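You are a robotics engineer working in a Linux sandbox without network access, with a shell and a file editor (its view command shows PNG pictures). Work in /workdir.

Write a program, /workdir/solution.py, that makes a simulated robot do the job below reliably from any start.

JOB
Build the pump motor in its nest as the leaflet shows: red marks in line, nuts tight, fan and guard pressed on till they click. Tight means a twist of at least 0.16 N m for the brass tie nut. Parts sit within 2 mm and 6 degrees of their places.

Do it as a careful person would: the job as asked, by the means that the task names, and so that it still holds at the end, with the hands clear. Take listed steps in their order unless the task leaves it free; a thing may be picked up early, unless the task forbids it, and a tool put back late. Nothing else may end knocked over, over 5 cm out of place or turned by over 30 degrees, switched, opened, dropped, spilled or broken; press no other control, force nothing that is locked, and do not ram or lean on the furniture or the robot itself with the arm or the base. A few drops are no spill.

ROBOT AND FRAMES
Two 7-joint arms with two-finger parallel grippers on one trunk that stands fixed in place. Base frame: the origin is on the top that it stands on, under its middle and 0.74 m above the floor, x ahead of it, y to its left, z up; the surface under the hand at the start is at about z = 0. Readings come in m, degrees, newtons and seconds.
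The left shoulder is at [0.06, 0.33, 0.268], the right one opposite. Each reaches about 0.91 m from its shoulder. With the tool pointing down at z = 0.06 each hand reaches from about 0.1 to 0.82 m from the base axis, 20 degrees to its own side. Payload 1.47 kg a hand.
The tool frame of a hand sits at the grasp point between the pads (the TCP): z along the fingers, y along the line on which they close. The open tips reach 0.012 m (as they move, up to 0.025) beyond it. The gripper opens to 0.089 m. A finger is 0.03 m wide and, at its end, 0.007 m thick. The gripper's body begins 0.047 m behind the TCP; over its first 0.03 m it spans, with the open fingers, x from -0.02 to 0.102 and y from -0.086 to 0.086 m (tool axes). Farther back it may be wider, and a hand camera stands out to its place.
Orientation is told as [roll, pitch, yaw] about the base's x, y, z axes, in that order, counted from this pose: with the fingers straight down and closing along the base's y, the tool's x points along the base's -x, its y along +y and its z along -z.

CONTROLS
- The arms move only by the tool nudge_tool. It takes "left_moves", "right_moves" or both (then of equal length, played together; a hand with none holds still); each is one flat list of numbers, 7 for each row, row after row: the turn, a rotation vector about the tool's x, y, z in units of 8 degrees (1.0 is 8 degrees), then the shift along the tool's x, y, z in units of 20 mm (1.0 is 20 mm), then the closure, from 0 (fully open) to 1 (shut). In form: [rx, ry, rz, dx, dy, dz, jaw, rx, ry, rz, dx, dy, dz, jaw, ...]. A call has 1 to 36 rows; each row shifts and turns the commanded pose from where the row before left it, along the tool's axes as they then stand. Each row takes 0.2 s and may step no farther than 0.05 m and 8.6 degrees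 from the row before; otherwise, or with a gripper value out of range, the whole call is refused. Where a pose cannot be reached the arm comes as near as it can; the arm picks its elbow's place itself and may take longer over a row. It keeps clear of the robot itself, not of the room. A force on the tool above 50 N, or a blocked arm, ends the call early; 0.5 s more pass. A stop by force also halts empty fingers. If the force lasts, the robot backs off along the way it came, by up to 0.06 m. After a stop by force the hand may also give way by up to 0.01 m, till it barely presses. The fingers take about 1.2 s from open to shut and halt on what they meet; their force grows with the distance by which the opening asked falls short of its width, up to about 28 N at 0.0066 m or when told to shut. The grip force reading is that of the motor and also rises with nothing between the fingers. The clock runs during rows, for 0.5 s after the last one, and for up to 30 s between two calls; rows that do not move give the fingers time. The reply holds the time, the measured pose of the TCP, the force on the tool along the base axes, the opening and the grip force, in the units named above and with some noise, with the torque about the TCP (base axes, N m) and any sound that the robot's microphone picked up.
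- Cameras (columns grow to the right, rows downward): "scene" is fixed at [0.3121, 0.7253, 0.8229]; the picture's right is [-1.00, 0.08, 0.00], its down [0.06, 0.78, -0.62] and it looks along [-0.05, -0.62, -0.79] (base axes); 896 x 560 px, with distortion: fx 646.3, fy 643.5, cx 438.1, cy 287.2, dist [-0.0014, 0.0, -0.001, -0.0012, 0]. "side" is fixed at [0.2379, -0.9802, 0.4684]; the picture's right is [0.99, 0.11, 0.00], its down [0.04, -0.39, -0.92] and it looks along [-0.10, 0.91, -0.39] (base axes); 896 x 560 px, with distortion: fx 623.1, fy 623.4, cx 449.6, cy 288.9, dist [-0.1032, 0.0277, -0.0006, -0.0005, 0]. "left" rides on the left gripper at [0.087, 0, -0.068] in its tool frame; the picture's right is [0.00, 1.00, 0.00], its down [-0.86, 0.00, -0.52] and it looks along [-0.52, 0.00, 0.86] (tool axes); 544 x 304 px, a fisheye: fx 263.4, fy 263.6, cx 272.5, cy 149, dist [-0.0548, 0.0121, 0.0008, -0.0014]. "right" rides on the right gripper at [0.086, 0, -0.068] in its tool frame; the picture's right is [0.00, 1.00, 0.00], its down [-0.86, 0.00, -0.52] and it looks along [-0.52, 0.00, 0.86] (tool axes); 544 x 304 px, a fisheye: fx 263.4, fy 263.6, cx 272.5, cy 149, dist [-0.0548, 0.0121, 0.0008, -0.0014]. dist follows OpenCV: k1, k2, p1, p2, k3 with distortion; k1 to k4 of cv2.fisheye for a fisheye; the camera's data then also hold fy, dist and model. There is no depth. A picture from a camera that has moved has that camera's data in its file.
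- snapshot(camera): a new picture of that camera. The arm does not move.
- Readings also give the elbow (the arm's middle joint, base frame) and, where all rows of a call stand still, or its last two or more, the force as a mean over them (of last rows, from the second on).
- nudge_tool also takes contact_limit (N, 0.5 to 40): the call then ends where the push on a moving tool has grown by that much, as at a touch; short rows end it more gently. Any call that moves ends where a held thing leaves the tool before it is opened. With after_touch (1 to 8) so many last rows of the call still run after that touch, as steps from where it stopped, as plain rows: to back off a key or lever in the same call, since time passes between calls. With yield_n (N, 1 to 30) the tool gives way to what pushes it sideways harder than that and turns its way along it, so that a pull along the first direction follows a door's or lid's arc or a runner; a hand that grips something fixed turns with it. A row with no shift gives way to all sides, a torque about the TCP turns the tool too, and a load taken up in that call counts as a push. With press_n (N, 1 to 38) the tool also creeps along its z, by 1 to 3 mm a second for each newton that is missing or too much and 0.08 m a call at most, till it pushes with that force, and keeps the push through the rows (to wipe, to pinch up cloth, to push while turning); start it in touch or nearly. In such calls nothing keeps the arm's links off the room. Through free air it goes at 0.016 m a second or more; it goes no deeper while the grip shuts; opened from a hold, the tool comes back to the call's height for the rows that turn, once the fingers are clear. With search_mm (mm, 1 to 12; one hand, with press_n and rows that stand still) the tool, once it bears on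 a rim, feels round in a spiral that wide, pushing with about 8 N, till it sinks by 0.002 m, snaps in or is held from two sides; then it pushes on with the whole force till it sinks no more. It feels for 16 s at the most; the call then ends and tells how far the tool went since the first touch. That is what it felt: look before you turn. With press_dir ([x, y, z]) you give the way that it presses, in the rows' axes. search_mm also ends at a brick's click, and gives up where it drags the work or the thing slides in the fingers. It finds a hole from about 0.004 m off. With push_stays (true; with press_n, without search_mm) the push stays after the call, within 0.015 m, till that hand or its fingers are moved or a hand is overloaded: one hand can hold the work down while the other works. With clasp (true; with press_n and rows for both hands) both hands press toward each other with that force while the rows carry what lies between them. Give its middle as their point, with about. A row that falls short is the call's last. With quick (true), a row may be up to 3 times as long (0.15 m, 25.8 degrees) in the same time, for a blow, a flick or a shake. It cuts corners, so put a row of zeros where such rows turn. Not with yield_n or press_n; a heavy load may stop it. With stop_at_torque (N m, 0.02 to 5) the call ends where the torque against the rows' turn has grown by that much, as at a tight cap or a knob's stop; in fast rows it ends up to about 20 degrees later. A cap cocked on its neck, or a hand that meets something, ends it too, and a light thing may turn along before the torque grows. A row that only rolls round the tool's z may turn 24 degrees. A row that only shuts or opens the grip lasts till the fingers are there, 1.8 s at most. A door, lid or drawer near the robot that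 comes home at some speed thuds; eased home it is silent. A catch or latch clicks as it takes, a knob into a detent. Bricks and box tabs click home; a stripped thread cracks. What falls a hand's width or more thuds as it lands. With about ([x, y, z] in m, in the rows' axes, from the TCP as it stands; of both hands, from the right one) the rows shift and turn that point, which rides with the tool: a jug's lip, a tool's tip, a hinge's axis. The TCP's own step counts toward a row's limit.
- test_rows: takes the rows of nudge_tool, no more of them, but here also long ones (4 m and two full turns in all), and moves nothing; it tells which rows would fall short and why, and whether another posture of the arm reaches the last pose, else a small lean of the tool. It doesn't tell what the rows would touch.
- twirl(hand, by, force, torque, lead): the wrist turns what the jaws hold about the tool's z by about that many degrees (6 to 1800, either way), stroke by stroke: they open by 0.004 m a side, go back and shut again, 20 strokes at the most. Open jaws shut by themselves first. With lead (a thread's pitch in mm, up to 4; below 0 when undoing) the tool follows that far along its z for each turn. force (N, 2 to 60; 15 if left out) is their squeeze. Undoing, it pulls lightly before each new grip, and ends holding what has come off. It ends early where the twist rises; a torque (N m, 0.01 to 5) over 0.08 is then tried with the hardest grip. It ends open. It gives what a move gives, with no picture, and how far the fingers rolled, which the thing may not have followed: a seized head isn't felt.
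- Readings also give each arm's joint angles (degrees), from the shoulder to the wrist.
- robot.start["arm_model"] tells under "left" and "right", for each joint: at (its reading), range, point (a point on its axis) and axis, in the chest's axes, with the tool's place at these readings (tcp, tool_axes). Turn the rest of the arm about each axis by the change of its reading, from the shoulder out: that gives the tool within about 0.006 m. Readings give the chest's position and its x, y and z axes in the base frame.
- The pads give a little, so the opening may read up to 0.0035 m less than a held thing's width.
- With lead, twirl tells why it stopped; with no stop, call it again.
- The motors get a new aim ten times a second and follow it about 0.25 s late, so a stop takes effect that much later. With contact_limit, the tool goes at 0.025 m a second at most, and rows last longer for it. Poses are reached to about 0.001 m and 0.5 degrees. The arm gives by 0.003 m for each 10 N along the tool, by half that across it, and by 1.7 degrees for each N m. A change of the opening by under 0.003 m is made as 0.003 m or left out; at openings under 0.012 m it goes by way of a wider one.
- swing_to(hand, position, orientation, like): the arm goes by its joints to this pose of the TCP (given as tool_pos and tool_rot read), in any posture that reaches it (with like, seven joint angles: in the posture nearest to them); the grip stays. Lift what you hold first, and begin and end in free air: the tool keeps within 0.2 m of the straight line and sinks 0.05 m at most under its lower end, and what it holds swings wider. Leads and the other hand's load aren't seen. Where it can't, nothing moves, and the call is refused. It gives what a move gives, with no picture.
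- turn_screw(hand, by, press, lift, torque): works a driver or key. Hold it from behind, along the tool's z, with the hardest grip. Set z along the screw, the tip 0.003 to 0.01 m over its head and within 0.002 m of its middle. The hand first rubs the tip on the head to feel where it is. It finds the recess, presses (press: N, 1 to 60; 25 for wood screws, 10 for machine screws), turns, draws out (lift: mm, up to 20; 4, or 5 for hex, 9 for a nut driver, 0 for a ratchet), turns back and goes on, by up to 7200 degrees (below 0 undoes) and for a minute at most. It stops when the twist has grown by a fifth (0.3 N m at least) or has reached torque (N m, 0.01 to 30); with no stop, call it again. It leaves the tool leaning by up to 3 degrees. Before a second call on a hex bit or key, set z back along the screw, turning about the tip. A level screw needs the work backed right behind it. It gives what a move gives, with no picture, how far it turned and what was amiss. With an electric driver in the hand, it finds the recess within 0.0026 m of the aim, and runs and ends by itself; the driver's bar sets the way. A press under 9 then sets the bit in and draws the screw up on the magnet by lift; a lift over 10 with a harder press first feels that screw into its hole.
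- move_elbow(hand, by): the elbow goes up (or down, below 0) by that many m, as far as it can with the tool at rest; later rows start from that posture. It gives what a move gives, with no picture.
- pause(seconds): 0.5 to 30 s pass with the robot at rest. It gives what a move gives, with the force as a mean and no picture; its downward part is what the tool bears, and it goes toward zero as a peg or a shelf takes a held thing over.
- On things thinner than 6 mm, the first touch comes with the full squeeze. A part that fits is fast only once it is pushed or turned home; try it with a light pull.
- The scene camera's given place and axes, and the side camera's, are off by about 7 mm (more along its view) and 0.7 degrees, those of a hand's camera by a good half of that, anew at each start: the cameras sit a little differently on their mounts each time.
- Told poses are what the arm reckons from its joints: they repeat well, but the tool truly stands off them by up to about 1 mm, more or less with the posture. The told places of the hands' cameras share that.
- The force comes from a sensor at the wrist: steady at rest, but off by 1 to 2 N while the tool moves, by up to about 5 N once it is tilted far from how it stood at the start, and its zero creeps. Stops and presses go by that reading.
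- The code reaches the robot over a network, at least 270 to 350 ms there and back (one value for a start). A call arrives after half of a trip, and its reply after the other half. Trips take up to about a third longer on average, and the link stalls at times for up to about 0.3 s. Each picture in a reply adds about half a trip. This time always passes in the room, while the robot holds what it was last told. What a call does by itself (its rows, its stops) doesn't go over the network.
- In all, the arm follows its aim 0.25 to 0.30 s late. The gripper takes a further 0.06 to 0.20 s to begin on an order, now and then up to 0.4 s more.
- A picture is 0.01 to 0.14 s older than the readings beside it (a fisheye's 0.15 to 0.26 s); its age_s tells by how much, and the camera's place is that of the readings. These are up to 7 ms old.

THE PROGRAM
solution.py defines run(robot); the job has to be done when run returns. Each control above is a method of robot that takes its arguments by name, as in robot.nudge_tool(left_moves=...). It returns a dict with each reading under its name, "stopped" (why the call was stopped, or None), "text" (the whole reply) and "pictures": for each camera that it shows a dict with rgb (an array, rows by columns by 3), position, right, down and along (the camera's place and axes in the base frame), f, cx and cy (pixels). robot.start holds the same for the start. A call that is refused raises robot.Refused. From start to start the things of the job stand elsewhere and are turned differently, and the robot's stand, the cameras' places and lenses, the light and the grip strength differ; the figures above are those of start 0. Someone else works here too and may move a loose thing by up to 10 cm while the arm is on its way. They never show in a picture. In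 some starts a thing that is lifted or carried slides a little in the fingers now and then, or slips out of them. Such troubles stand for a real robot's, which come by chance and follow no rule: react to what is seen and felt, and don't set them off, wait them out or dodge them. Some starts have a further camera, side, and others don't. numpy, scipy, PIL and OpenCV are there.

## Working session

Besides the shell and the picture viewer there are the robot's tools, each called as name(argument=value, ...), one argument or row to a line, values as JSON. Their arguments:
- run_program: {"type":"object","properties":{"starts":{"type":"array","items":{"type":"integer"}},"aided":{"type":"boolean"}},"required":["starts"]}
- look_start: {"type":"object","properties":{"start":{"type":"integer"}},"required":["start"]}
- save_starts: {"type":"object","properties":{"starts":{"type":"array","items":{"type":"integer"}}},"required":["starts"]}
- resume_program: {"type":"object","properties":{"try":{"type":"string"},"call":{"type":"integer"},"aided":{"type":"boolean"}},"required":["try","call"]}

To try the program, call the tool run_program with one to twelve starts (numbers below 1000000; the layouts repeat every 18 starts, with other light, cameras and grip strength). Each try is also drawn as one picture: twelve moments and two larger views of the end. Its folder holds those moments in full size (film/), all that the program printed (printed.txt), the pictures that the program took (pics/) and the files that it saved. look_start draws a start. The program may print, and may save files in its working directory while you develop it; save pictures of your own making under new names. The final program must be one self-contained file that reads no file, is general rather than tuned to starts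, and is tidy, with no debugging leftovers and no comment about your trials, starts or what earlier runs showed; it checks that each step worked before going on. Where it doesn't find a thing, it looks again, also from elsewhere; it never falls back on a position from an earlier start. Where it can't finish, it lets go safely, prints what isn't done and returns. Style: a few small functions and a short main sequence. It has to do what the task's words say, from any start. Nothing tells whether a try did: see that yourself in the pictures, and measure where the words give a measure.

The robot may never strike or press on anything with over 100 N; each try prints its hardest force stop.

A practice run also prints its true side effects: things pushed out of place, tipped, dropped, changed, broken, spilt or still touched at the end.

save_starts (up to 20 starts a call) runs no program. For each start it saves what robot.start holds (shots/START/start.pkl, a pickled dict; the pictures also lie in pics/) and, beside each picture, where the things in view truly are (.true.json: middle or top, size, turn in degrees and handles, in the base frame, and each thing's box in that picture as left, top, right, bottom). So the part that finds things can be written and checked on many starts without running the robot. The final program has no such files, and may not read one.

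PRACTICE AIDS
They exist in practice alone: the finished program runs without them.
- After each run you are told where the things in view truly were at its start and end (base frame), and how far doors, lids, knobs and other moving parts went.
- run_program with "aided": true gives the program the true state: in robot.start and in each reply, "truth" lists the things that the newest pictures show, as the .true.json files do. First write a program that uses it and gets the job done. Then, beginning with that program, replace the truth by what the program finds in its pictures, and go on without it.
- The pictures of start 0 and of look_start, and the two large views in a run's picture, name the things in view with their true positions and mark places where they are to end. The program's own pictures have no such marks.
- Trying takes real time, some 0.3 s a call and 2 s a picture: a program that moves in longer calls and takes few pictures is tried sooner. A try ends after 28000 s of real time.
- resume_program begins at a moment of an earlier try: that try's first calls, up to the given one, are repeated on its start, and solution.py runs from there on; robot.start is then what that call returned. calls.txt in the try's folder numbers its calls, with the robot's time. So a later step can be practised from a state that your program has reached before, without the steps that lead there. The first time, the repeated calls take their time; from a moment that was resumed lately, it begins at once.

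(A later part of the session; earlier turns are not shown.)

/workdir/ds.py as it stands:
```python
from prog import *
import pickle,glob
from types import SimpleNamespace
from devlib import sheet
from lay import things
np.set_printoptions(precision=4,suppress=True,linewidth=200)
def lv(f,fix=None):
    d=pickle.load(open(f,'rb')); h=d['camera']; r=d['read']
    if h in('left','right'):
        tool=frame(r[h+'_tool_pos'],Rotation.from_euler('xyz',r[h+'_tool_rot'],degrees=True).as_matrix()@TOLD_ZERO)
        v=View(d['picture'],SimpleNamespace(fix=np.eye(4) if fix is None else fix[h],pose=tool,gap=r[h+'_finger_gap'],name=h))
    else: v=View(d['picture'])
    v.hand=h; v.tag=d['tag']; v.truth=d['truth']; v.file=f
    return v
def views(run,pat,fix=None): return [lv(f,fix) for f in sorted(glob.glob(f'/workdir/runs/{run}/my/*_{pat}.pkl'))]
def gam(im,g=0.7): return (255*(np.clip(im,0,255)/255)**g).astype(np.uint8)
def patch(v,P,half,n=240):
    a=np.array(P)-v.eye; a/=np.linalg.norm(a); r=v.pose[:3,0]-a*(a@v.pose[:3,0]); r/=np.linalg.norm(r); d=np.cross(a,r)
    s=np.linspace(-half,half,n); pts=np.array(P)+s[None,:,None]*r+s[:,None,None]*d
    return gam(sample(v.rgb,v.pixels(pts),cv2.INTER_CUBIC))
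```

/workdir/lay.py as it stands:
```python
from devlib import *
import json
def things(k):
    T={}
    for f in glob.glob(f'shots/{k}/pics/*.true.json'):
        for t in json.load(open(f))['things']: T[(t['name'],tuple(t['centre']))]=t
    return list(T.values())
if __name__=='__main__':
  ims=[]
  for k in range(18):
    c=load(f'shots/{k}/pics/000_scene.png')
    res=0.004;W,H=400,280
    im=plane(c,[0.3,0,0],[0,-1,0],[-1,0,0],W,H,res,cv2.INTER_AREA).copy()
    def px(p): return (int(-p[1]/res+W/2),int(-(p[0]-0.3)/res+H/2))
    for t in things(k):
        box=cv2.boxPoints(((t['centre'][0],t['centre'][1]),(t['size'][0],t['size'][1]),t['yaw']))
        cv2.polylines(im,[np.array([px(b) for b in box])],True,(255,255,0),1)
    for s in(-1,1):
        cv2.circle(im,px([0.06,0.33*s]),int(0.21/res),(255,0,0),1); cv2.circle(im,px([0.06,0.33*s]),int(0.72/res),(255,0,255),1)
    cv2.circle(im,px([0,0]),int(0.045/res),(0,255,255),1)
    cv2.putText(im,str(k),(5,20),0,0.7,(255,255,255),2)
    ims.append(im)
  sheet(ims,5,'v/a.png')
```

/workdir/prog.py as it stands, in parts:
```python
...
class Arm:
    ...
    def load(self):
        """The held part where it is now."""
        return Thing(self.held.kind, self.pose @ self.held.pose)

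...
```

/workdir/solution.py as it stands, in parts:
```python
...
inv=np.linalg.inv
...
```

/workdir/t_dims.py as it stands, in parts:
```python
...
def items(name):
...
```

run_program(
  starts=[17,9],
  aided=true,
)

```text
start 17: the program ran to its end; ended at 323 s after 192 calls; force stops 0; side effects: none; picture: runs/011_start17/film.png
truly, at the start (base frame, m): end shield middle [0.124, 0.022, 0.039], turned 117.0 degrees; black-sealed bearing middle [0.052, 0.19, 0.004], turned 51.0 degrees; black-sealed bearing middle [0.423, 0.047, 0.004], turned -170.0 degrees; small stator middle [0.191, 0.158, 0.023], turned -48.0 degrees; small rotor middle [0.432, -0.09, 0.053], turned -91.0 degrees; brass spacer middle [0.221, 0.09, 0.008], turned -46.0 degrees; flanged crankcase middle [0.123, -0.199, 0.023], turned -11.0 degrees; weighted eccentric middle [0.244, -0.464, 0.008], turned 44.0 degrees; red-sealed bearing middle [0.388, -0.436, 0.004], turned 141.0 degrees; piston rod middle [0.366, -0.34, 0.01], turned -152.0 degrees; blue collar middle [0.394, -0.247, 0.005], turned -2.0 degrees; brass tie nut middle [0.314, -0.169, 0.007], turned 115.0 degrees; brass tie nut middle [0.207, -0.309, 0.007], turned 61.0 degrees; white fan middle [0.372, 0.204, 0.007], turned -129.0 degrees; four-legged guard middle [0.409, 0.34, 0.033], turned 114.0 degrees; pump motor leaflet middle [0.604, -0.073, 0.133], turned -92.0 degrees
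truly, at the end (base frame, m): end shield middle [0.255, -0.06, 0.049], turned 90.0 degrees; black-sealed bearing middle [0.052, 0.19, 0.004], turned 51.0 degrees; black-sealed bearing middle [0.255, -0.06, 0.025], turned 145.0 degrees; small stator middle [0.255, -0.06, 0.041], turned -123.0 degrees; small rotor middle [0.255, -0.06, 0.07], turned -61.0 degrees; brass spacer middle [0.256, -0.06, 0.064], turned -62.0 degrees; flanged crankcase middle [0.255, -0.051, 0.074], turned -89.0 degrees; weighted eccentric middle [0.244, -0.464, 0.008], turned 44.0 degrees; red-sealed bearing middle [0.388, -0.436, 0.004], turned 141.0 degrees; piston rod middle [0.366, -0.34, 0.01], turned -152.0 degrees; blue collar middle [0.394, -0.247, 0.005], turned -2.0 degrees; brass tie nut middle [0.314, -0.169, 0.007], turned 115.0 degrees; brass tie nut middle [0.207, -0.309, 0.007], turned 61.0 degrees; white fan middle [0.372, 0.204, 0.007], turned -129.0 degrees; four-legged guard middle [0.409, 0.34, 0.033], turned 114.0 degrees; pump motor leaflet middle [0.604, -0.073, 0.133], turned -92.0 degrees
done 322.3

start 9: the program crashed; ended at 113 s after 68 calls; force stops 0; side effects: none; picture: runs/011_start9/film.png
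truly, at the start (base frame, m): end shield middle [0.125, 0.118, 0.039], turned -14.0 degrees; black-sealed bearing middle [0.223, 0.411, 0.004], turned -39.0 degrees; black-sealed bearing middle [0.138, 0.244, 0.004], turned -28.0 degrees; small stator middle [0.37, 0.494, 0.023], turned 75.0 degrees; small rotor middle [0.431, 0.294, 0.053], turned -74.0 degrees; brass spacer middle [0.316, 0.259, 0.008], turned 50.0 degrees; flanged crankcase middle [0.14, -0.036, 0.023], turned -80.0 degrees; weighted eccentric middle [0.243, -0.206, 0.008], turned -29.0 degrees; red-sealed bearing middle [0.367, 0.058, 0.004], turned -167.0 degrees; piston rod middle [0.019, -0.153, 0.01], turned 131.0 degrees; blue collar middle [0.389, -0.426, 0.005], turned -120.0 degrees; brass tie nut middle [0.396, -0.077, 0.007], turned 75.0 degrees; brass tie nut middle [0.345, -0.187, 0.007], turned -44.0 degrees; white fan middle [0.223, 0.259, 0.007], turned 101.0 degrees; four-legged guard middle [0.251, 0.158, 0.033], turned -129.0 degrees; pump motor leaflet middle [0.594, 0.028, 0.133], turned -87.0 degrees
truly, at the end (base frame, m): end shield middle [0.256, 0.04, 0.049], turned -88.0 degrees; black-sealed bearing middle [0.223, 0.411, 0.004], turned -39.0 degrees; black-sealed bearing middle [0.138, 0.244, 0.004], turned -28.0 degrees; small stator middle [0.37, 0.494, 0.023], turned 75.0 degrees; small rotor middle [0.431, 0.294, 0.053], turned -74.0 degrees; brass spacer middle [0.316, 0.259, 0.008], turned 50.0 degrees; flanged crankcase middle [0.14, -0.036, 0.023], turned -80.0 degrees; weighted eccentric middle [0.243, -0.206, 0.008], turned -29.0 degrees; red-sealed bearing middle [0.367, 0.058, 0.004], turned -167.0 degrees; piston rod middle [0.019, -0.153, 0.01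], turned 131.0 degrees; blue collar middle [0.389, -0.426, 0.005], turned -120.0 degrees; brass tie nut middle [0.396, -0.077, 0.007], turned 75.0 degrees; brass tie nut middle [0.345, -0.187, 0.007], turned -44.0 degrees; white fan middle [0.223, 0.259, 0.007], turned 101.0 degrees; four-legged guard middle [0.251, 0.158, 0.033], turned -129.0 degrees; pump motor leaflet middle [0.594, 0.028, 0.133], turned -87.0 degrees
Traceback (most recent call last):
  File "solution.py", line 109, in run
    save(cell,index); do(cell,index)
                      ~~^^^^^^^^^^^^
  File "solution.py", line 69, in do
    arm,grasp,direct=take(cell,index)
                     ~~~~^^^^^^^^^^^^
  File "solution.py", line 53, in take
    assert cell.goto(arm,above,joints)
           ~~~~~~~~~^^^^^^^^^^^^^^^^^^
AssertionError
```

```bash
cd /workdir; sed -n '/== 0/,$p' runs/011_start17/log.txt | grep -v ' snap ' | cut -c1-260; tail -8 runs/011_start9/log.txt | cut -c1-250
```

```text
== 0 at call 31
32 58.0 swing r  p[150.3 -29.5 124.0] r[0.3 20.0 -63.1] F[0.0 0.3 -0.1] g88.8 q[67 -30 0 167 29 32 -73] 
top [-0.23 -0.55  0.17] [-0.    0.   -0.14] 0.73
34 59.8 swing r  p[150.5 -29.2 170.2] r[0.3 20.0 -63.1] F[0.3 0.5 -0.6] g88.8 q[65 -37 0 164 23 43 -67] 
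35 63.3 swing r  p[124.7 22.4 169.9] r[0.0 0.1 -153.0] F[0.3 0.5 0.1] g88.8 q[76 -17 3 145 1 52 52] 
36 64.5 swing r  p[124.7 22.2 133.4] r[0.0 0.0 -153.0] F[0.1 0.4 0.1] g88.8 q[81 -13 -1 148 0 46 53] 
37 65.9 nudge r  p[124.6 22.1 133.4] r[0.0 0.1 -153.0] F[0.12 0.24 0.12] g78.0  
pre alone [ 0.43 -0.08 -0.39] [-0.    0.   -0.05] 0.54
both [ 0.02 -0.01 -0.  ] [-0.    0.   -0.02] 0.61
39 68.7 nudge r  p[124.5 21.9 43.5] r[0.0 0.0 -153.0] F[0.2 0.1 -0.1] g78.0  
40 70.4 nudge r contact=5 p[124.6 22.3 31.4] r[0.1 0.0 -153.5] F[0.0 0.2 -0.1] g78.0  
41 72.3 nudge r  p[124.6 22.4 31.7] r[0.1 0.0 -153.5] F[0.0 0.26 0.06] g62.0  
held [-0.25  0.15  0.14] [-0.   -0.1   0.38] gap 0.062
42 74.2 nudge r  p[124.8 21.7 91.8] r[0.1 0.0 -153.5] F[0.0 0.0 -1.2] g62.0  
inhand [-0.31 -0.04  0.56] [-0.02  0.03  0.57] 0.29
44 76.4 swing r  p[255.9 -59.8 83.4] r[-0.1 -0.1 179.6] F[-0.1 0.2 -1.1] g62.0 q[53 -11 1 156 1 35 54] 
45 77.9 nudge r  p[210.5 -60.3 83.7] r[-0.2 0.0 -179.8] F[-0.1 -0.1 -1.5] g62.0  
inhand [-0.5  -0.09  0.56] [0.   0.12 0.33] 0.28
motor [0.33 0.37 0.29] [ 0.   -0.   -0.09] in tool [ 0.37  0.33 -0.29] 0.59
47 80.0 nudge r  p[255.8 -60.1 84.1] r[0.2 0.2 179.7] F[-0.4 -0.2 -1.2] g62.0  
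inhand [ 0.31 -0.11  0.07] [0.02 0.   0.41] 0.29
motor [ 0.11  0.12 -0.77] [-0.   -0.   -0.15] in tool [0.12 0.11 0.77] 0.52
TRUE shield -0.0,-0.7 z52 y-180 t0
49 82.0 nudge r  p[256.0 -60.3 55.6] r[0.2 0.1 179.7] F[0.0 0.0 -1.3] g62.0  
50 83.5 nudge r  p[256.3 -60.1 53.7] r[0.1 -0.3 179.2] F[-0.03 0.21 -1.36] g62.0  
   foot [-0.19 -0.05 12.17] [-0.3  -0.   -0.21] M [-0.01, 0.0, 0.0]
51 86.7 nudge r contact=4 p[256.5 -59.9 42.0] r[-0.3 -0.3 179.3] F[-0.1 0.5 0.0] g62.0  stopped in row 12 (right hand): the force on the tool changed by as much as was asked; the commanded pose now lies on the row's line, as far along as the tool got
   foot [-0.61  0.15  0.47] [-0.29  0.4  -0.11] M [-0.06, -0.03, 0.0]
52 88.2 nudge r  p[256.5 -60.0 42.0] r[-0.3 -0.3 179.3] F[0.0 0.46 0.12] g62.0  
   foot [-0.51  0.15  0.47] [-0.29  0.4  -0.11] M [-0.03, -0.04, 0.0]
TRUE shield -0.0,0.3 z10 y-180 t0
54 90.0 nudge r  p[256.5 -60.0 41.9] r[-0.2 -0.1 179.4] F[-0.22 0.27 -0.12] g67.6  
55 91.7 nudge r  p[255.9 -60.5 94.0] r[-0.3 0.0 179.5] F[-0.1 0.1 0.1] g67.6  
TRUE shield -0.0,-0.7 z10 y-180 t0
== 1 at call 56
57 93.6 swing r  p[256.4 -59.9 170.3] r[-0.3 0.1 179.4] F[0.2 0.2 0.3] g67.6 q[51 -23 3 149 2 53 53] 
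58 95.7 swing r  p[382.0 6.2 170.4] r[-0.1 19.9 -134.8] F[-0.3 0.2 -0.2] g67.6 q[46 -8 0 143 -1 25 2] 
59 97.1 swing r  p[381.6 6.1 86.3] r[-0.1 19.9 -134.9] F[0.0 0.2 0.0] g67.6 q[46 5 0 146 -2 9 3] 
top [ 1.26  0.55 -0.02] [0. 0. 0.] 0.85
61 99.3 swing r  p[423.8 48.4 67.9] r[-0.1 -0.2 -135.0] F[0.0 0.2 -0.1] g67.6 q[45 23 1 115 -1 42 1] 
62 101.0 nudge r  p[425.0 48.1 67.8] r[-0.1 -0.1 -135.0] F[-0.2 0.21 -0.03] g41.6  
pre alone [-0.34  0.05 -0.01] [ 0. -0.  0.] 0.88
both [-0.02  0.04 -0.48] [-0. -0.  0.] 0.86
64 102.8 nudge r  p[424.0 47.5 42.4] r[-0.1 -0.2 -135.0] F[0.0 0.2 0.3] g41.6  
65 104.7 nudge r contact=5 p[423.6 47.3 29.6] r[0.3 0.1 -135.0] F[-0.1 0.1 -0.1] g41.6  
66 106.5 nudge r  p[423.6 47.2 29.7] r[0.3 0.2 -135.0] F[-0.18 0.16 0.15] g26.0  
held [0.49 0.34 0.2 ] [0.07 0.35 0.  ] gap 0.026
67 108.2 nudge r  p[423.6 46.8 89.8] r[0.3 0.2 -135.0] F[-0.3 -0.1 -0.2] g26.0  
inhand [-0.54  0.93  0.06] [0.01 0.03 0.  ] 0.76
69 110.1 swing r  p[423.7 46.7 170.3] r[0.3 0.2 -135.0] F[-0.1 0.2 0.3] g26.0 q[44 13 2 110 -1 56 2] 
70 112.2 swing r  p[255.0 -60.2 169.8] r[-0.1 0.1 180.0] F[0.0 0.4 -0.4] g26.0 q[52 -23 2 149 1 53 54] 
71 113.3 swing r  p[255.8 -59.7 137.7] r[0.0 0.0 -180.0] F[0.0 0.1 -0.4] g26.0 q[52 -19 2 152 1 47 53] 
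72 114.8 nudge r  p[210.7 -60.5 138.9] r[0.0 0.1 -180.0] F[-0.6 0.1 -1.1] g26.0  
inhand [ 0.15 -0.22 -0.  ] [-0.    0.01  0.  ] 0.79
motor [0.07 0.78 0.15] [-0.    0.    0.06] in tool [ 0.78  0.07 -0.14] 0.72
74 116.8 nudge r  p[256.4 -59.7 138.5] r[-0.1 0.1 179.6] F[-0.1 0.2 -0.1] g26.0  
inhand [-0.28  0.23  0.03] [-0.    0.03  0.  ] 0.77
motor [-0.16  0.39  0.24] [0.   0.   0.19] in tool [ 0.39 -0.16 -0.24] 0.52
TRUE shield -0.0,-0.7 z10 y-180 t0; bearing -0.0,0.3 z109 y-126 t0
76 119.5 nudge r  p[254.9 -60.4 61.4] r[0.1 0.0 -179.9] F[0.0 0.0 0.1] g26.0  
77 121.0 nudge r  p[255.8 -59.7 59.4] r[0.1 0.0 -179.9] F[0.18 0.15 -0.28] g26.0  
   foot [-0.33 -0.06 12.16] [-0.2   0.2   0.15] M [-0.01, 0.02, 0.0]
78 123.7 nudge r contact=4 p[256.3 -59.8 52.1] r[0.0 0.0 179.6] F[-0.1 0.0 0.2] g26.0  stopped in row 9 (right hand): the force on the tool changed by as much as was asked; the commanded pose now lies on the row's line, as far along as the tool got
   foot [-0.28  0.44  4.86] [-0.2   0.3  -0.35] M [0.0, 0.0, 0.0]
79 125.2 nudge r  p[256.3 -59.7 52.1] r[0.0 0.0 179.6] F[-0.12 -0.12 0.16] g26.0  
   foot [-0.38  0.44  4.86] [-0.2   0.3  -0.35] M [0.02, -0.02, 0.0]
TRUE shield -0.0,0.3 z10 y-180 t0; bearing -0.0,0.3 z22 y-126 t0
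81 127.2 nudge r  p[256.3 -59.7 52.0] r[0.1 0.0 179.6] F[-0.17 -0.02 -0.02] g31.6  
82 129.4 nudge r  p[255.9 -60.5 148.3] r[0.0 0.0 179.6] F[0.0 0.1 -0.3] g31.6  
TRUE shield -0.0,0.3 z10 y-180 t0; bearing -0.0,0.3 z21 y-127 t0
== 2 at call 83
84 132.0 swing r  p[175.7 102.5 92.2] r[0.0 19.9 -104.9] F[0.0 0.5 -0.2] g31.6 q[65 1 10 150 -1 9 0] 
top [0.77 0.17 0.22] [0. 0. 0.] 0.88
86 134.1 swing r  p[175.9 102.8 170.4] r[0.0 20.0 -104.9] F[-0.2 0.4 -0.2] g31.6 q[73 -11 2 146 1 25 -1] 
87 135.9 swing r  p[191.6 158.3 169.8] r[0.0 0.0 -104.9] F[0.1 -0.1 0.1] g31.6 q[72 10 3 114 -1 56 0] 
88 137.2 swing r  p[191.4 158.4 103.3] r[0.0 -0.1 -104.9] F[-0.3 0.4 -0.2] g31.6 q[72 16 3 118 -1 46 1] 
89 139.1 nudge r  p[191.5 158.4 103.6] r[0.0 0.0 -104.9] F[-0.13 0.19 -0.19] g71.5  
pre alone [-0.03 -0.38  0.1 ] [0. 0. 0.] 0.56
both [-0.   -0.05 -0.01] [-0.  0.  0.] 0.67
91 141.3 nudge r  p[192.1 158.1 53.7] r[0.0 0.0 -104.9] F[-0.2 -0.2 0.1] g71.5  
92 143.0 nudge r contact=5 p[191.7 158.2 41.9] r[0.0 0.0 -104.9] F[0.0 0.0 -0.1] g71.5  
93 145.4 nudge r  p[190.8 158.8 42.6] r[-0.1 0.0 -105.0] F[-1.57 -0.33 1.53] g54.7  
held [ 0.99 -0.63 -0.51] [-0.02 -0.1   0.  ] gap 0.0547
94 147.0 nudge r  p[191.6 157.7 101.5] r[-0.1 -0.1 -105.0] F[-0.1 0.0 -4.3] g54.7  
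inhand [-0.26  1.   -0.02] [-0. -0.  0.] 0.42
96 149.7 swing r  p[255.9 -60.9 151.2] r[-0.1 0.1 179.8] F[0.0 0.0 -3.6] g54.7 q[57 -21 -3 151 -2 50 55] 
97 151.1 nudge r  p[210.0 -59.4 150.3] r[0.2 -0.2 -180.0] F[0.4 -0.5 -3.5] g54.7  
inhand [ 0.73 -0.2  -0.48] [-0.01 -0.09  0.  ] 0.36
motor [-0.95  0.82  0.02] [0.   0.   0.17] in tool [ 0.82 -0.95 -0.03] 0.77
99 153.1 nudge r  p[255.8 -59.7 151.0] r[-0.1 0.2 180.0] F[-0.4 -0.2 -3.9] g54.7  
inhand [ 0.18  0.12 -0.16] [-0.05 -0.03  0.  ] 0.3
motor [-0.54  0.34  0.18] [-0.    0.    0.24] in tool [ 0.35 -0.54 -0.18] 0.57
TRUE shield -0.0,0.3 z10 y-180 t0; bearing -0.0,0.3 z21 y-127 t0; stator -1.0,0.3 z109 y-33 t0
101 155.7 nudge r  p[256.7 -58.8 80.5] r[0.0 0.2 180.0] F[-0.2 -0.7 -3.5] g54.7  
102 157.2 nudge r  p[256.7 -58.9 78.3] r[0.0 -0.3 180.0] F[-0.04 0.18 -3.84] g54.7  
   foot [-0.16 -0.36 15.93] [-0.3  -0.1  -0.06] M [-0.02, -0.02, 0.01]
103 160.9 nudge r contact=4 p[256.7 -59.6 63.7] r[0.2 0.1 179.9] F[-0.3 -0.1 -3.5] g54.7  stopped in row 14 (right hand): the force on the tool changed by as much as was asked; the commanded pose now lies on the row's line, as far along as the tool got
   foot [ 0.68 -0.07  1.33] [ 0.1  -0.3  -0.16] M [-0.02, 0.03, 0.0]
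104 162.4 nudge r  p[256.7 -59.4 63.8] r[0.1 0.1 180.0] F[-0.19 -0.04 -3.56] g54.7  
   foot [ 0.41 -0.07  1.43] [ 0.1  -0.2  -0.06] M [-0.01, 0.02, 0.0]
TRUE shield -0.0,0.3 z10 y-180 t0; bearing -0.0,0.3 z21 y-127 t0; stator -1.0,0.3 z21 y-34 t0
106 164.2 nudge r  p[257.1 -58.7 64.2] r[0.1 0.1 179.9] F[-0.28 -0.22 -0.86] g61.6  
107 166.5 nudge r  p[256.9 -59.2 160.6] r[0.1 0.1 180.0] F[0.0 0.0 -0.2] g61.6  
TRUE shield -0.0,-0.7 z10 y-180 t0; bearing -0.0,0.3 z21 y-127 t0; stator -1.0,-0.7 z18 y-33 t0
== 3 at call 108
109 169.0 swing r  p[381.3 -118.9 150.8] r[-0.1 20.1 -149.9] F[0.0 0.2 -0.1] g61.6 q[33 -21 1 160 -2 22 6] 
top [ 1.2  -0.07  0.06] [0. 0. 0.] 0.8
111 171.4 swing r  p[433.8 -90.3 165.6] r[-0.1 0.1 -150.1] F[-0.1 -0.1 -0.3] g61.6 q[33 0 0 128 0 52 3] 
112 173.1 nudge r  p[433.6 -90.4 165.6] r[-0.1 0.1 -150.1] F[-0.12 -0.09 -0.21] g25.6  
pre alone [-1.45 -0.29  0.08] [ 0. -0.  0.] 0.87
both [-0.16 -0.01 -2.26] [0. 0. 0.] 0.75
114 175.1 nudge r  p[432.6 -89.5 121.7] r[-0.1 0.1 -150.1] F[0.1 0.0 -0.1] g25.6  
115 176.8 nudge r contact=5 p[432.9 -89.9 110.6] r[0.2 -0.2 -149.6] F[-0.1 -0.1 -0.1] g25.6  
116 178.6 nudge r  p[433.1 -89.7 110.6] r[0.2 -0.1 -149.6] F[0.01 0.03 0.05] g9.7  
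held [-0.08 -0.01 -0.09] [ 0.23  0.01 -0.4 ] gap 0.0097
117 180.3 nudge r  p[433.1 -89.9 170.3] r[0.2 -0.2 -149.6] F[-0.5 -0.4 -2.6] g9.7  
inhand [-0.88  0.09  0.65] [0.   0.05 0.  ] 0.83
119 182.2 swing r  p[433.1 -89.3 269.5] r[0.2 -0.2 -149.6] F[0.3 0.0 -1.8] g9.7 q[32 -6 1 117 0 70 3] 
120 183.6 swing r  p[255.3 -59.5 270.5] r[-0.3 0.0 -120.2] F[-0.2 0.2 -1.9] g9.7 q[52 -28 1 136 1 72 -6] 
121 184.9 swing r  p[255.6 -59.5 217.2] r[-0.1 0.1 -120.1] F[-0.3 0.0 -2.1] g9.7 q[52 -26 2 144 1 62 -7] 
122 186.4 nudge r  p[233.3 -99.1 216.6] r[0.1 -0.2 -120.1] F[-0.2 -0.2 -2.0] g9.7  
inhand [-0.69  0.5   0.58] [0.03 0.05 0.  ] 0.76
motor [-0.94 -0.24 -0.03] [0.   0.   0.17] in tool [ 0.69 -0.67  0.02] 0.57
124 188.5 nudge r  p[256.0 -60.0 218.0] r[-0.1 0.2 -120.1] F[0.1 -0.1 -1.8] g9.7  
inhand [-0.62  0.66  0.61] [0.03 0.05 0.  ] 0.65
motor [-1.04  0.1  -0.05] [ 0.  -0.   0.2] in tool [ 0.95 -0.43  0.06] 0.61
TRUE shield -0.0,-0.7 z10 y-180 t0; bearing -0.0,0.3 z21 y-127 t0; stator -1.0,-0.7 z18 y-33 t0; rotor 1.0,-0.7 z107 y29 t1
126 190.8 nudge r  p[254.5 -59.3 168.3] r[-0.1 0.1 -119.6] F[-0.1 -0.3 -1.9] g9.7  
127 192.2 nudge r  p[255.9 -58.5 166.7] r[0.1 -0.4 -119.6] F[-0.06 -0.27 -2.02] g9.7  
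   foot [ 0.24  0.23 40.42] [-0.24 -0.21 -0.05] M [0.04, -0.01, 0.02]
128 195.7 nudge r contact=4 p[255.7 -59.3 157.0] r[-0.1 0.1 -119.6] F[-0.09 -0.06 -1.99] g9.7  
   foot [ 0.03  0.16 30.72] [-0.16  0.32 -0.05] M [-0.01, -0.01, 0.01]
129 202.1 nudge r contact=4 p[255.9 -59.1 127.7] r[-0.1 0.2 -119.6] F[0.1 0.2 -2.2] g9.7  stopped in row 28 (right hand): the force on the tool changed by as much as was asked; the commanded pose now lies on the row's line, as far along as the tool got
   foot [-0.33  0.46  1.42] [-0.11  0.41 -0.05] M [0.06, 0.02, 0.01]
130 203.5 nudge r  p[256.1 -59.0 127.9] r[-0.1 0.1 -119.6] F[0.09 -0.07 -2.15] g9.7  
   foot [-0.27  0.56  1.62] [-0.16  0.32 -0.05] M [0.03, 0.02, 0.01]
TRUE shield -0.0,-0.7 z10 y-180 t0; bearing -0.0,-0.7 z21 y-125 t0; stator -0.0,-0.7 z18 y-33 t0; rotor -0.0,-0.7 z17 y29 t0
132 205.3 nudge r  p[256.0 -59.4 127.8] r[-0.1 0.2 -119.6] F[0.13 0.02 -0.84] g16.0  
133 207.6 nudge r  p[255.1 -60.2 227.0] r[-0.1 0.2 -119.6] F[0.0 -0.1 -0.1] g16.0  
TRUE shield -0.0,-0.7 z10 y-180 t0; bearing -0.0,-0.7 z21 y-125 t0; stator -0.0,-0.7 z18 y-33 t0; rotor -0.0,-0.7 z17 y29 t0
== 4 at call 134
135 210.3 swing r  p[206.4 34.0 86.7] r[-0.1 19.9 -105.1] F[0.1 0.0 0.0] g16.0 q[70 -7 0 160 15 7 -20] 
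top [ 0.69  0.34 -0.08] [0. 0. 0.] 0.8
137 212.7 swing r  p[221.8 91.0 74.8] r[0.1 0.1 -105.1] F[-0.1 0.0 -0.1] g16.0 q[68 10 1 132 -1 37 -6] 
138 214.2 nudge r  p[221.7 90.9 74.9] r[0.1 0.1 -105.0] F[-0.12 -0.03 -0.1] g32.1  
pre alone [-0.23 -0.01 -0.  ] [ 0. -0.  0.] 0.88
both [-0.03 -0.   -0.27] [0. 0. 0.] 0.84
140 215.9 nudge r  p[221.4 90.4 46.1] r[0.1 0.1 -105.0] F[0.3 0.2 -0.1] g32.1  
141 217.8 nudge r contact=5 p[222.6 90.0 33.3] r[-0.4 0.0 -105.0] F[-0.3 -0.1 -0.3] g32.1  
142 219.7 nudge r  p[222.5 89.8 33.3] r[-0.4 0.0 -105.0] F[-0.2 -0.04 0.08] g16.0  
held [-0.59  0.45  0.18] [-0.1  -0.39 -0.  ] gap 0.016
143 221.6 nudge r  p[222.9 89.8 93.0] r[-0.3 -0.4 -105.0] F[-0.1 -0.1 -0.1] g16.0  
inhand [-0.41  0.56 -0.21] [-0.   -0.03  0.  ] 0.52
145 223.7 swing r  p[222.9 90.9 169.7] r[-0.3 -0.3 -105.0] F[0.1 0.1 -0.2] g16.0 q[65 1 3 126 0 54 -6] 
146 225.2 swing r  p[256.1 -60.2 178.5] r[0.0 -0.1 -120.0] F[0.6 -0.2 0.1] g16.0 q[56 -23 -2 148 -1 55 -5] 
147 226.7 nudge r  p[232.9 -99.0 178.0] r[0.1 0.0 -120.0] F[-0.1 -0.2 -0.5] g16.0  
inhand [ 0.09  0.08 -0.15] [-0.   -0.02  0.  ] 0.53
motor [-0.42  0.07 -0.3 ] [ 0.    0.   -0.25] in tool [ 0.4  -0.15  0.3 ] 0.5
149 228.8 nudge r  p[255.2 -59.3 177.9] r[0.1 0.0 -120.4] F[-0.2 -0.1 0.0] g16.0  
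inhand [-0.2   0.67 -0.17] [ 0.   -0.02  0.  ] 0.52
motor [-0.29 -0.03  0.07] [-0.    0.   -0.63] in tool [ 0.24 -0.17 -0.07] 0.39
TRUE shield -0.0,-0.7 z10 y-180 t0; bearing -0.0,-0.7 z21 y-125 t0; stator -0.0,-0.7 z18 y-33 t0; rotor -0.0,-0.7 z17 y29 t0; spacer -1.0,0.3 z145 y28 t0
151 230.6 nudge r  p[256.4 -60.0 162.3] r[0.1 0.0 -120.4] F[-0.4 -0.1 -0.4] g16.0  
152 232.1 nudge r  p[255.6 -59.6 160.6] r[-0.4 -0.1 -120.4] F[-0.15 -0.08 -0.26] g16.0  
   foot [-0.3  -0.22 72.48] [-0.05 -0.09 -0.04] M [0.02, -0.02, 0.0]
153 235.6 nudge r contact=4 p[255.5 -59.6 149.0] r[0.1 0.0 -120.4] F[-0.13 -0.25 -0.21] g16.0  
   foot [-0.2  -0.04 60.88] [ 0.43 -0.25 -0.04] M [0.02, 0.0, 0.02]
154 242.9 nudge r contact=4 p[255.3 -59.8 89.4] r[0.1 0.0 -120.4] F[-0.15 -0.25 -0.21] g16.0  
   foot [-0.   -0.24  1.28] [ 0.43 -0.25 -0.04] M [0.01, 0.01, 0.01]
155 244.3 nudge r  p[255.3 -59.8 89.5] r[0.1 0.0 -120.4] F[-0.16 -0.26 -0.3] g16.0  
   foot [-0.   -0.24  1.38] [ 0.43 -0.25 -0.04] M [0.0, 0.0, 0.01]
TRUE shield -1.0,-0.7 z10 y-180 t0; bearing -0.0,-0.7 z21 y-125 t0; stator -0.0,-0.7 z18 y-33 t0; rotor -0.0,-0.7 z17 y29 t0; spacer -0.0,0.3 z56 y28 t0
157 246.1 nudge r  p[255.4 -59.8 89.5] r[0.1 0.0 -120.4] F[-0.06 -0.14 -0.16] g22.0  
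158 248.3 nudge r  p[255.4 -60.2 188.0] r[0.1 0.1 -120.4] F[-0.1 0.2 -0.2] g22.0  
TRUE shield -0.0,-0.7 z10 y-180 t0; bearing -0.0,-0.7 z21 y-125 t0; stator -0.0,-0.7 z18 y-33 t0; rotor -0.0,-0.7 z17 y29 t0; spacer -0.0,0.3 z56 y28 t0
== 5 at call 159
160 251.5 swing r  p[423.8 -465.2 285.5] r[-0.1 -0.1 162.2] F[-0.3 0.0 -0.2] g22.0 q[-22 -17 1 125 0 72 -3] 
161 254.7 swing r  p[24.6 -748.5 379.7] r[0.2 -0.1 85.0] F[0.1 -0.1 -0.3] g22.0 q[-91 -10 -4 103 -1 87 1] 
162 258.1 swing l  p[412.9 503.0 362.2] r[0.3 0.0 -84.4] F[0.4 0.0 -0.4] g88.8 q[-25 -16 -1 112 0 84 70] 
163 261.4 swing l  p[328.5 80.4 340.5] r[-0.1 -0.1 -83.7] F[0.3 0.0 -0.4] g88.8 q[43 -22 0 120 0 82 139] 
164 267.7 swing l  p[189.0 -211.6 91.3] r[-0.1 19.8 -11.3] F[0.7 0.7 -0.4] g88.8 q[68 33 3 94 17 64 -130] 
top [-0.89  0.66  0.62] [-0.01  0.   -0.14] 0.75
166 271.2 swing r  p[344.0 -549.2 385.7] r[-0.2 0.1 142.7] F[-0.2 -0.2 -0.1] g22.0 q[-35 -22 -2 113 -1 89 0] 
167 274.1 swing r  p[341.8 -228.4 379.5] r[-0.1 0.0 -160.1] F[-0.3 0.0 -0.1] g22.0 q[19 -33 0 122 0 91 0] 
168 279.2 swing l  p[130.4 -69.8 161.5] r[0.1 -0.1 173.5] F[0.5 0.1 -0.4] g88.8 q[79 -7 1 136 0 51 73] 
169 282.0 swing l  p[121.8 -198.1 96.2] r[0.0 0.1 -101.3] F[0.3 0.0 -0.4] g88.8 q[83 21 0 112 0 47 162] 
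170 283.0 nudge l  p[121.8 -198.2 96.3] r[0.0 0.1 -101.4] F[0.53 -0.03 -0.48] g88.8  
pre alone [0.06 0.1  0.49] [-0.    0.02  0.02] 0.47
both [0.04 0.03 0.3 ] [-0.    0.01 -0.  ] 0.59
172 285.2 nudge l  p[122.3 -198.4 45.0] r[0.0 0.1 -100.9] F[0.5 0.2 -0.3] g88.8  
173 286.8 nudge l contact=5 p[122.0 -198.5 33.3] r[0.0 0.0 -100.9] F[0.5 0.1 -0.4] g88.8  
174 289.2 nudge l  p[122.2 -198.4 33.2] r[0.0 0.0 -101.2] F[0.65 0.07 -0.22] g79.9  
held [ 0.04  0.3  -0.07] [ 0.   -0.    0.06] gap 0.0799
175 291.0 nudge l  p[122.2 -198.3 93.7] r[0.0 0.0 -101.2] F[0.5 -0.2 -1.5] g79.9  
inhand [-0.6   0.59  0.7 ] [0.13 0.18 0.17] 0.42
177 296.6 swing l  p[246.0 64.3 268.4] r[-0.1 -0.3 90.5] F[0.5 -0.1 -1.6] g79.9 q[55 -30 0 138 0 72 -34] 
178 298.4 swing l  p[87.2 23.0 254.7] r[0.0 0.2 70.3] F[0.5 0.1 -1.6] g79.9 q[83 -33 2 143 1 70 -26] 
179 301.2 swing l  p[255.5 -51.1 177.4] r[0.1 0.1 -180.0] F[0.4 0.0 -1.6] g79.9 q[61 -4 2 131 0 54 63] 
180 302.6 nudge l  p[210.6 -51.0 178.1] r[0.1 -0.2 179.8] F[0.5 0.1 -1.7] g79.9  
inhand [-0.55  0.04  0.89] [ 0.17  0.13 -0.02] 0.53
motor [-1.1  -0.05  0.09] [0.   0.   0.95] in tool [-0.05 -1.1  -0.1 ] 0.34
182 304.7 nudge l  p[255.9 -51.2 177.8] r[0.0 0.0 179.8] F[0.5 0.0 -1.8] g79.9  
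inhand [-0.44  0.24 -0.04] [-0.    0.27 -0.06] 0.5
motor [-0.65 -1.18  0.04] [0.   0.   1.45] in tool [-1.18 -0.65 -0.04] 0.35
TRUE shield -0.0,-0.7 z10 y-180 t0; bearing -0.0,-0.7 z21 y-125 t0; stator -0.0,-0.7 z18 y-33 t0; rotor -0.0,-0.7 z17 y29 t0; spacer -0.0,0.3 z56 y28 t0; crankcase -8.0,0.3 z145 y0 t0
184 307.2 nudge l  p[255.7 -49.5 110.9] r[-0.1 0.0 -179.1] F[0.7 0.1 -1.4] g79.9  
185 308.7 nudge l  p[255.0 -50.4 109.1] r[-0.1 0.0 -179.2] F[0.43 0.02 -1.57] g79.9  
   foot [ 0.42 -0.2  22.21] [0.   0.1  0.02] M [-0.02, 0.06, 0.01]
186 312.2 nudge l contact=4 p[254.5 -49.9 98.7] r[-0.1 0.0 -179.2] F[0.54 -0.13 -1.59] g79.9  
   foot [-0.08 -0.69 11.81] [0.   0.1  0.02] M [0.01, 0.09, 0.0]
187 316.2 nudge l contact=4 p[254.5 -50.1 84.1] r[0.0 -0.1 -179.2] F[0.35 0.6 -0.05] g79.9  stopped in row 16 (left hand): the force on the tool changed by as much as was asked; the commanded pose now lies on the row's line, as far along as the tool got
   foot [ 0.17 -0.75 -2.77] [-0.1  -0.    0.02] M [-0.03, 0.12, -0.01]
188 317.7 nudge l  p[254.5 -50.1 84.1] r[0.0 -0.1 -179.2] F[0.67 0.08 -0.17] g79.9  
   foot [ 0.17 -0.75 -2.77] [-0.1  -0.    0.02] M [-0.04, 0.09, 0.0]
TRUE shield -0.0,-0.7 z10 y-180 t0; bearing -0.0,-0.7 z21 y-125 t0; stator -0.0,-0.7 z18 y-33 t0; rotor -0.0,-0.7 z17 y29 t0; spacer -0.0,0.3 z56 y28 t0; crankcase -9.0,-0.7 z51 y1 t0
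190 320.0 nudge l  p[254.5 -50.1 84.0] r[0.0 -0.1 -179.2] F[0.57 0.09 -0.41] g86.4  
191 322.3 nudge l  p[254.4 -50.0 187.5] r[0.0 -0.1 -179.2] F[0.5 0.2 -0.8] g86.4  
TRUE shield -0.0,-0.7 z10 y-180 t0; bearing -0.0,-0.7 z21 y-125 t0; stator -0.0,-0.7 z18 y-33 t0; rotor -0.0,-0.7 z17 y29 t0; spacer -0.0,0.3 z56 y28 t0; crankcase -9.0,-0.7 z51 y1 t0
== 6 at call 192
62 102.5 swing r  p[140.8 67.0 161.9] r[0.2 0.0 -28.2] F[-0.4 -0.2 0.4] g67.5 q[76 -7 2 137 0 50 -74] 
63 104.5 swing r  p[137.3 186.2 86.6] r[-0.2 19.8 -90.0] F[-0.4 -0.3 0.9] g67.5 q[78 13 4 134 10 13 -18] 
64 snap right s1top
top [-0.04 -0.83 -0.12] [0. 0. 0.] 0.89
65 108.3 swing l  p[341.7 433.4 380.4] r[0.0 0.0 -159.9] F[0.0 0.0 0.4] g88.9 q[-20 -33 0 122 0 91 0] 
66 110.5 swing r  p[152.2 -36.6 255.0] r[-0.2 0.4 -132.2] F[-0.4 -0.4 0.4] g67.5 q[70 -34 2 143 1 70 24] 
67 112.1 swing r  p[231.7 43.7 169.5] r[0.2 -0.4 -167.2] F[-0.5 -0.4 0.0] g67.5 q[60 -7 5 134 1 53 52] 
- swing_to REFUSED it found no way there; nothing moved {'position': [0.141, 0.243, 0.067], 'like': [78.8, 33.167, 0.0, 98.636, 12.683, 50.855, 70.533]}
```

```bash
cd /workdir; cat > t_set.py <<'E'
from ds import *
st=pickle.load(open('runs/011_start17/my/start.pkl','rb'))
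print({k:(v if k!='rgb' else 0) for k,v in st['pictures']['right'].items()})
for f in sorted(glob.glob('runs/011_start17/my/0*.pkl'))[6:40]:
    v=lv(f)
    m=inv(v.tool)@v.told
    print(v.tag,v.hand,(m[:3,3]*1e3).round(2),np.degrees(cv2.Rodrigues(m[:3,:3])[0][:,0]).round(2),v.picture.get('age_s'))
E
python t_set.py
```

```text
{'position': array([ 0.2467, -0.4519,  0.4311]), 'right': array([-0.0009,  1.    ,  0.0005]), 'down': array([0.8555, 0.0004, 0.5178]), 'along': array([ 0.5178,  0.0008, -0.8555]), 'f': 263.4, 'cx': 272.5, 'cy': 149.0, 'fy': 263.6, 'dist': array([-0.0548,  0.0121,  0.0008, -0.0014]), 'model': 'fisheye', 'age_s': 0.215, 'rgb': 0}
calright0 right [ 87.33  -0.42 -67.71] [-24.36 -24.58  87.48] 0.222
calright1 right [ 87.28  -0.1  -67.95] [-24.35 -24.32  87.5 ] 0.205
calright2 right [ 86.84   0.63 -68.16] [-24.45 -24.25  87.56] 0.207
calright3 right [ 86.72   0.62 -68.15] [-24.37 -24.27  87.58] 0.211
calright4 right [ 86.41   0.16 -67.62] [-24.41 -24.38  87.45] 0.233
calright5 right [ 86.15  -0.09 -68.25] [-24.49 -24.44  87.64] 0.207
s0top right [ 85.92   1.05 -67.91] [-24.36 -24.46  87.48] 0.228
s0pre right [ 87.41   0.48 -67.85] [-24.42 -24.37  87.5 ] 0.213
s0held right [ 87.34  -0.02 -68.2 ] [-24.37 -24.32  87.5 ] 0.226
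s0off right [ 87.6   -0.23 -68.2 ] [-24.38 -24.36  87.5 ] 0.228
s0hov right [ 87.34  -0.42 -67.9 ] [-24.43 -24.37  87.46] 0.233
s0in right [ 87.06   0.17 -68.26] [-24.34 -24.34  87.55] 0.22
s0after right [ 87.51  -0.12 -67.8 ] [-24.44 -24.33  87.58] 0.21
s1top right [ 86.94   0.55 -67.75] [-24.35 -24.31  87.5 ] 0.208
s1pre right [ 86.93   0.52 -68.05] [-24.42 -24.33  87.5 ] 0.209
s1held right [ 86.86   0.57 -68.  ] [-24.47 -24.34  87.5 ] 0.23
s1off right [ 87.62  -0.4  -68.25] [-24.34 -24.42  87.47] 0.227
s1hov right [ 86.92  -0.12 -68.05] [-24.4  -24.29  87.52] 0.219
s1in right [ 87.2   -0.21 -67.9 ] [-24.4  -24.31  87.51] 0.226
s1after right [ 87.2   -0.31 -68.6 ] [-24.37 -24.31  87.53] 0.212
s2top right [ 86.15   1.17 -68.04] [-24.34 -24.34  87.57] 0.224
s2pre right [ 86.83   0.8  -67.9 ] [-24.39 -24.34  87.5 ] 0.226
s2held right [ 87.15   0.62 -68.55] [-24.34 -24.28  87.58] 0.228
s2off right [ 87.76  -0.66 -67.81] [-24.55 -24.44  87.55] 0.218
s2hov right [ 87.54  -0.42 -68.69] [-24.29 -24.28  87.53] 0.217
s2in right [ 87.42  -0.18 -67.95] [-24.39 -24.33  87.56] 0.206
s2after right [ 87.22  -0.18 -68.05] [-24.36 -24.34  87.56] 0.223
s3top right [ 87.1    0.13 -67.9 ] [-24.4  -24.24  87.56] 0.21
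s3pre right [ 87.14   0.2  -68.05] [-24.37 -24.35  87.54] 0.207
s3held right [ 87.42   0.42 -68.8 ] [-24.37 -24.26  87.57] 0.205
s3off right [ 86.94   0.56 -68.2 ] [-24.39 -24.31  87.48] 0.223
s3hov right [ 86.86   0.76 -67.9 ] [-24.41 -24.34  87.55] 0.229
s3in right [ 86.77   0.57 -68.05] [-24.41 -24.28  87.53] 0.208
s3after right [ 86.98   0.52 -68.3 ] [-24.47 -24.34  87.5 ] 0.222
```

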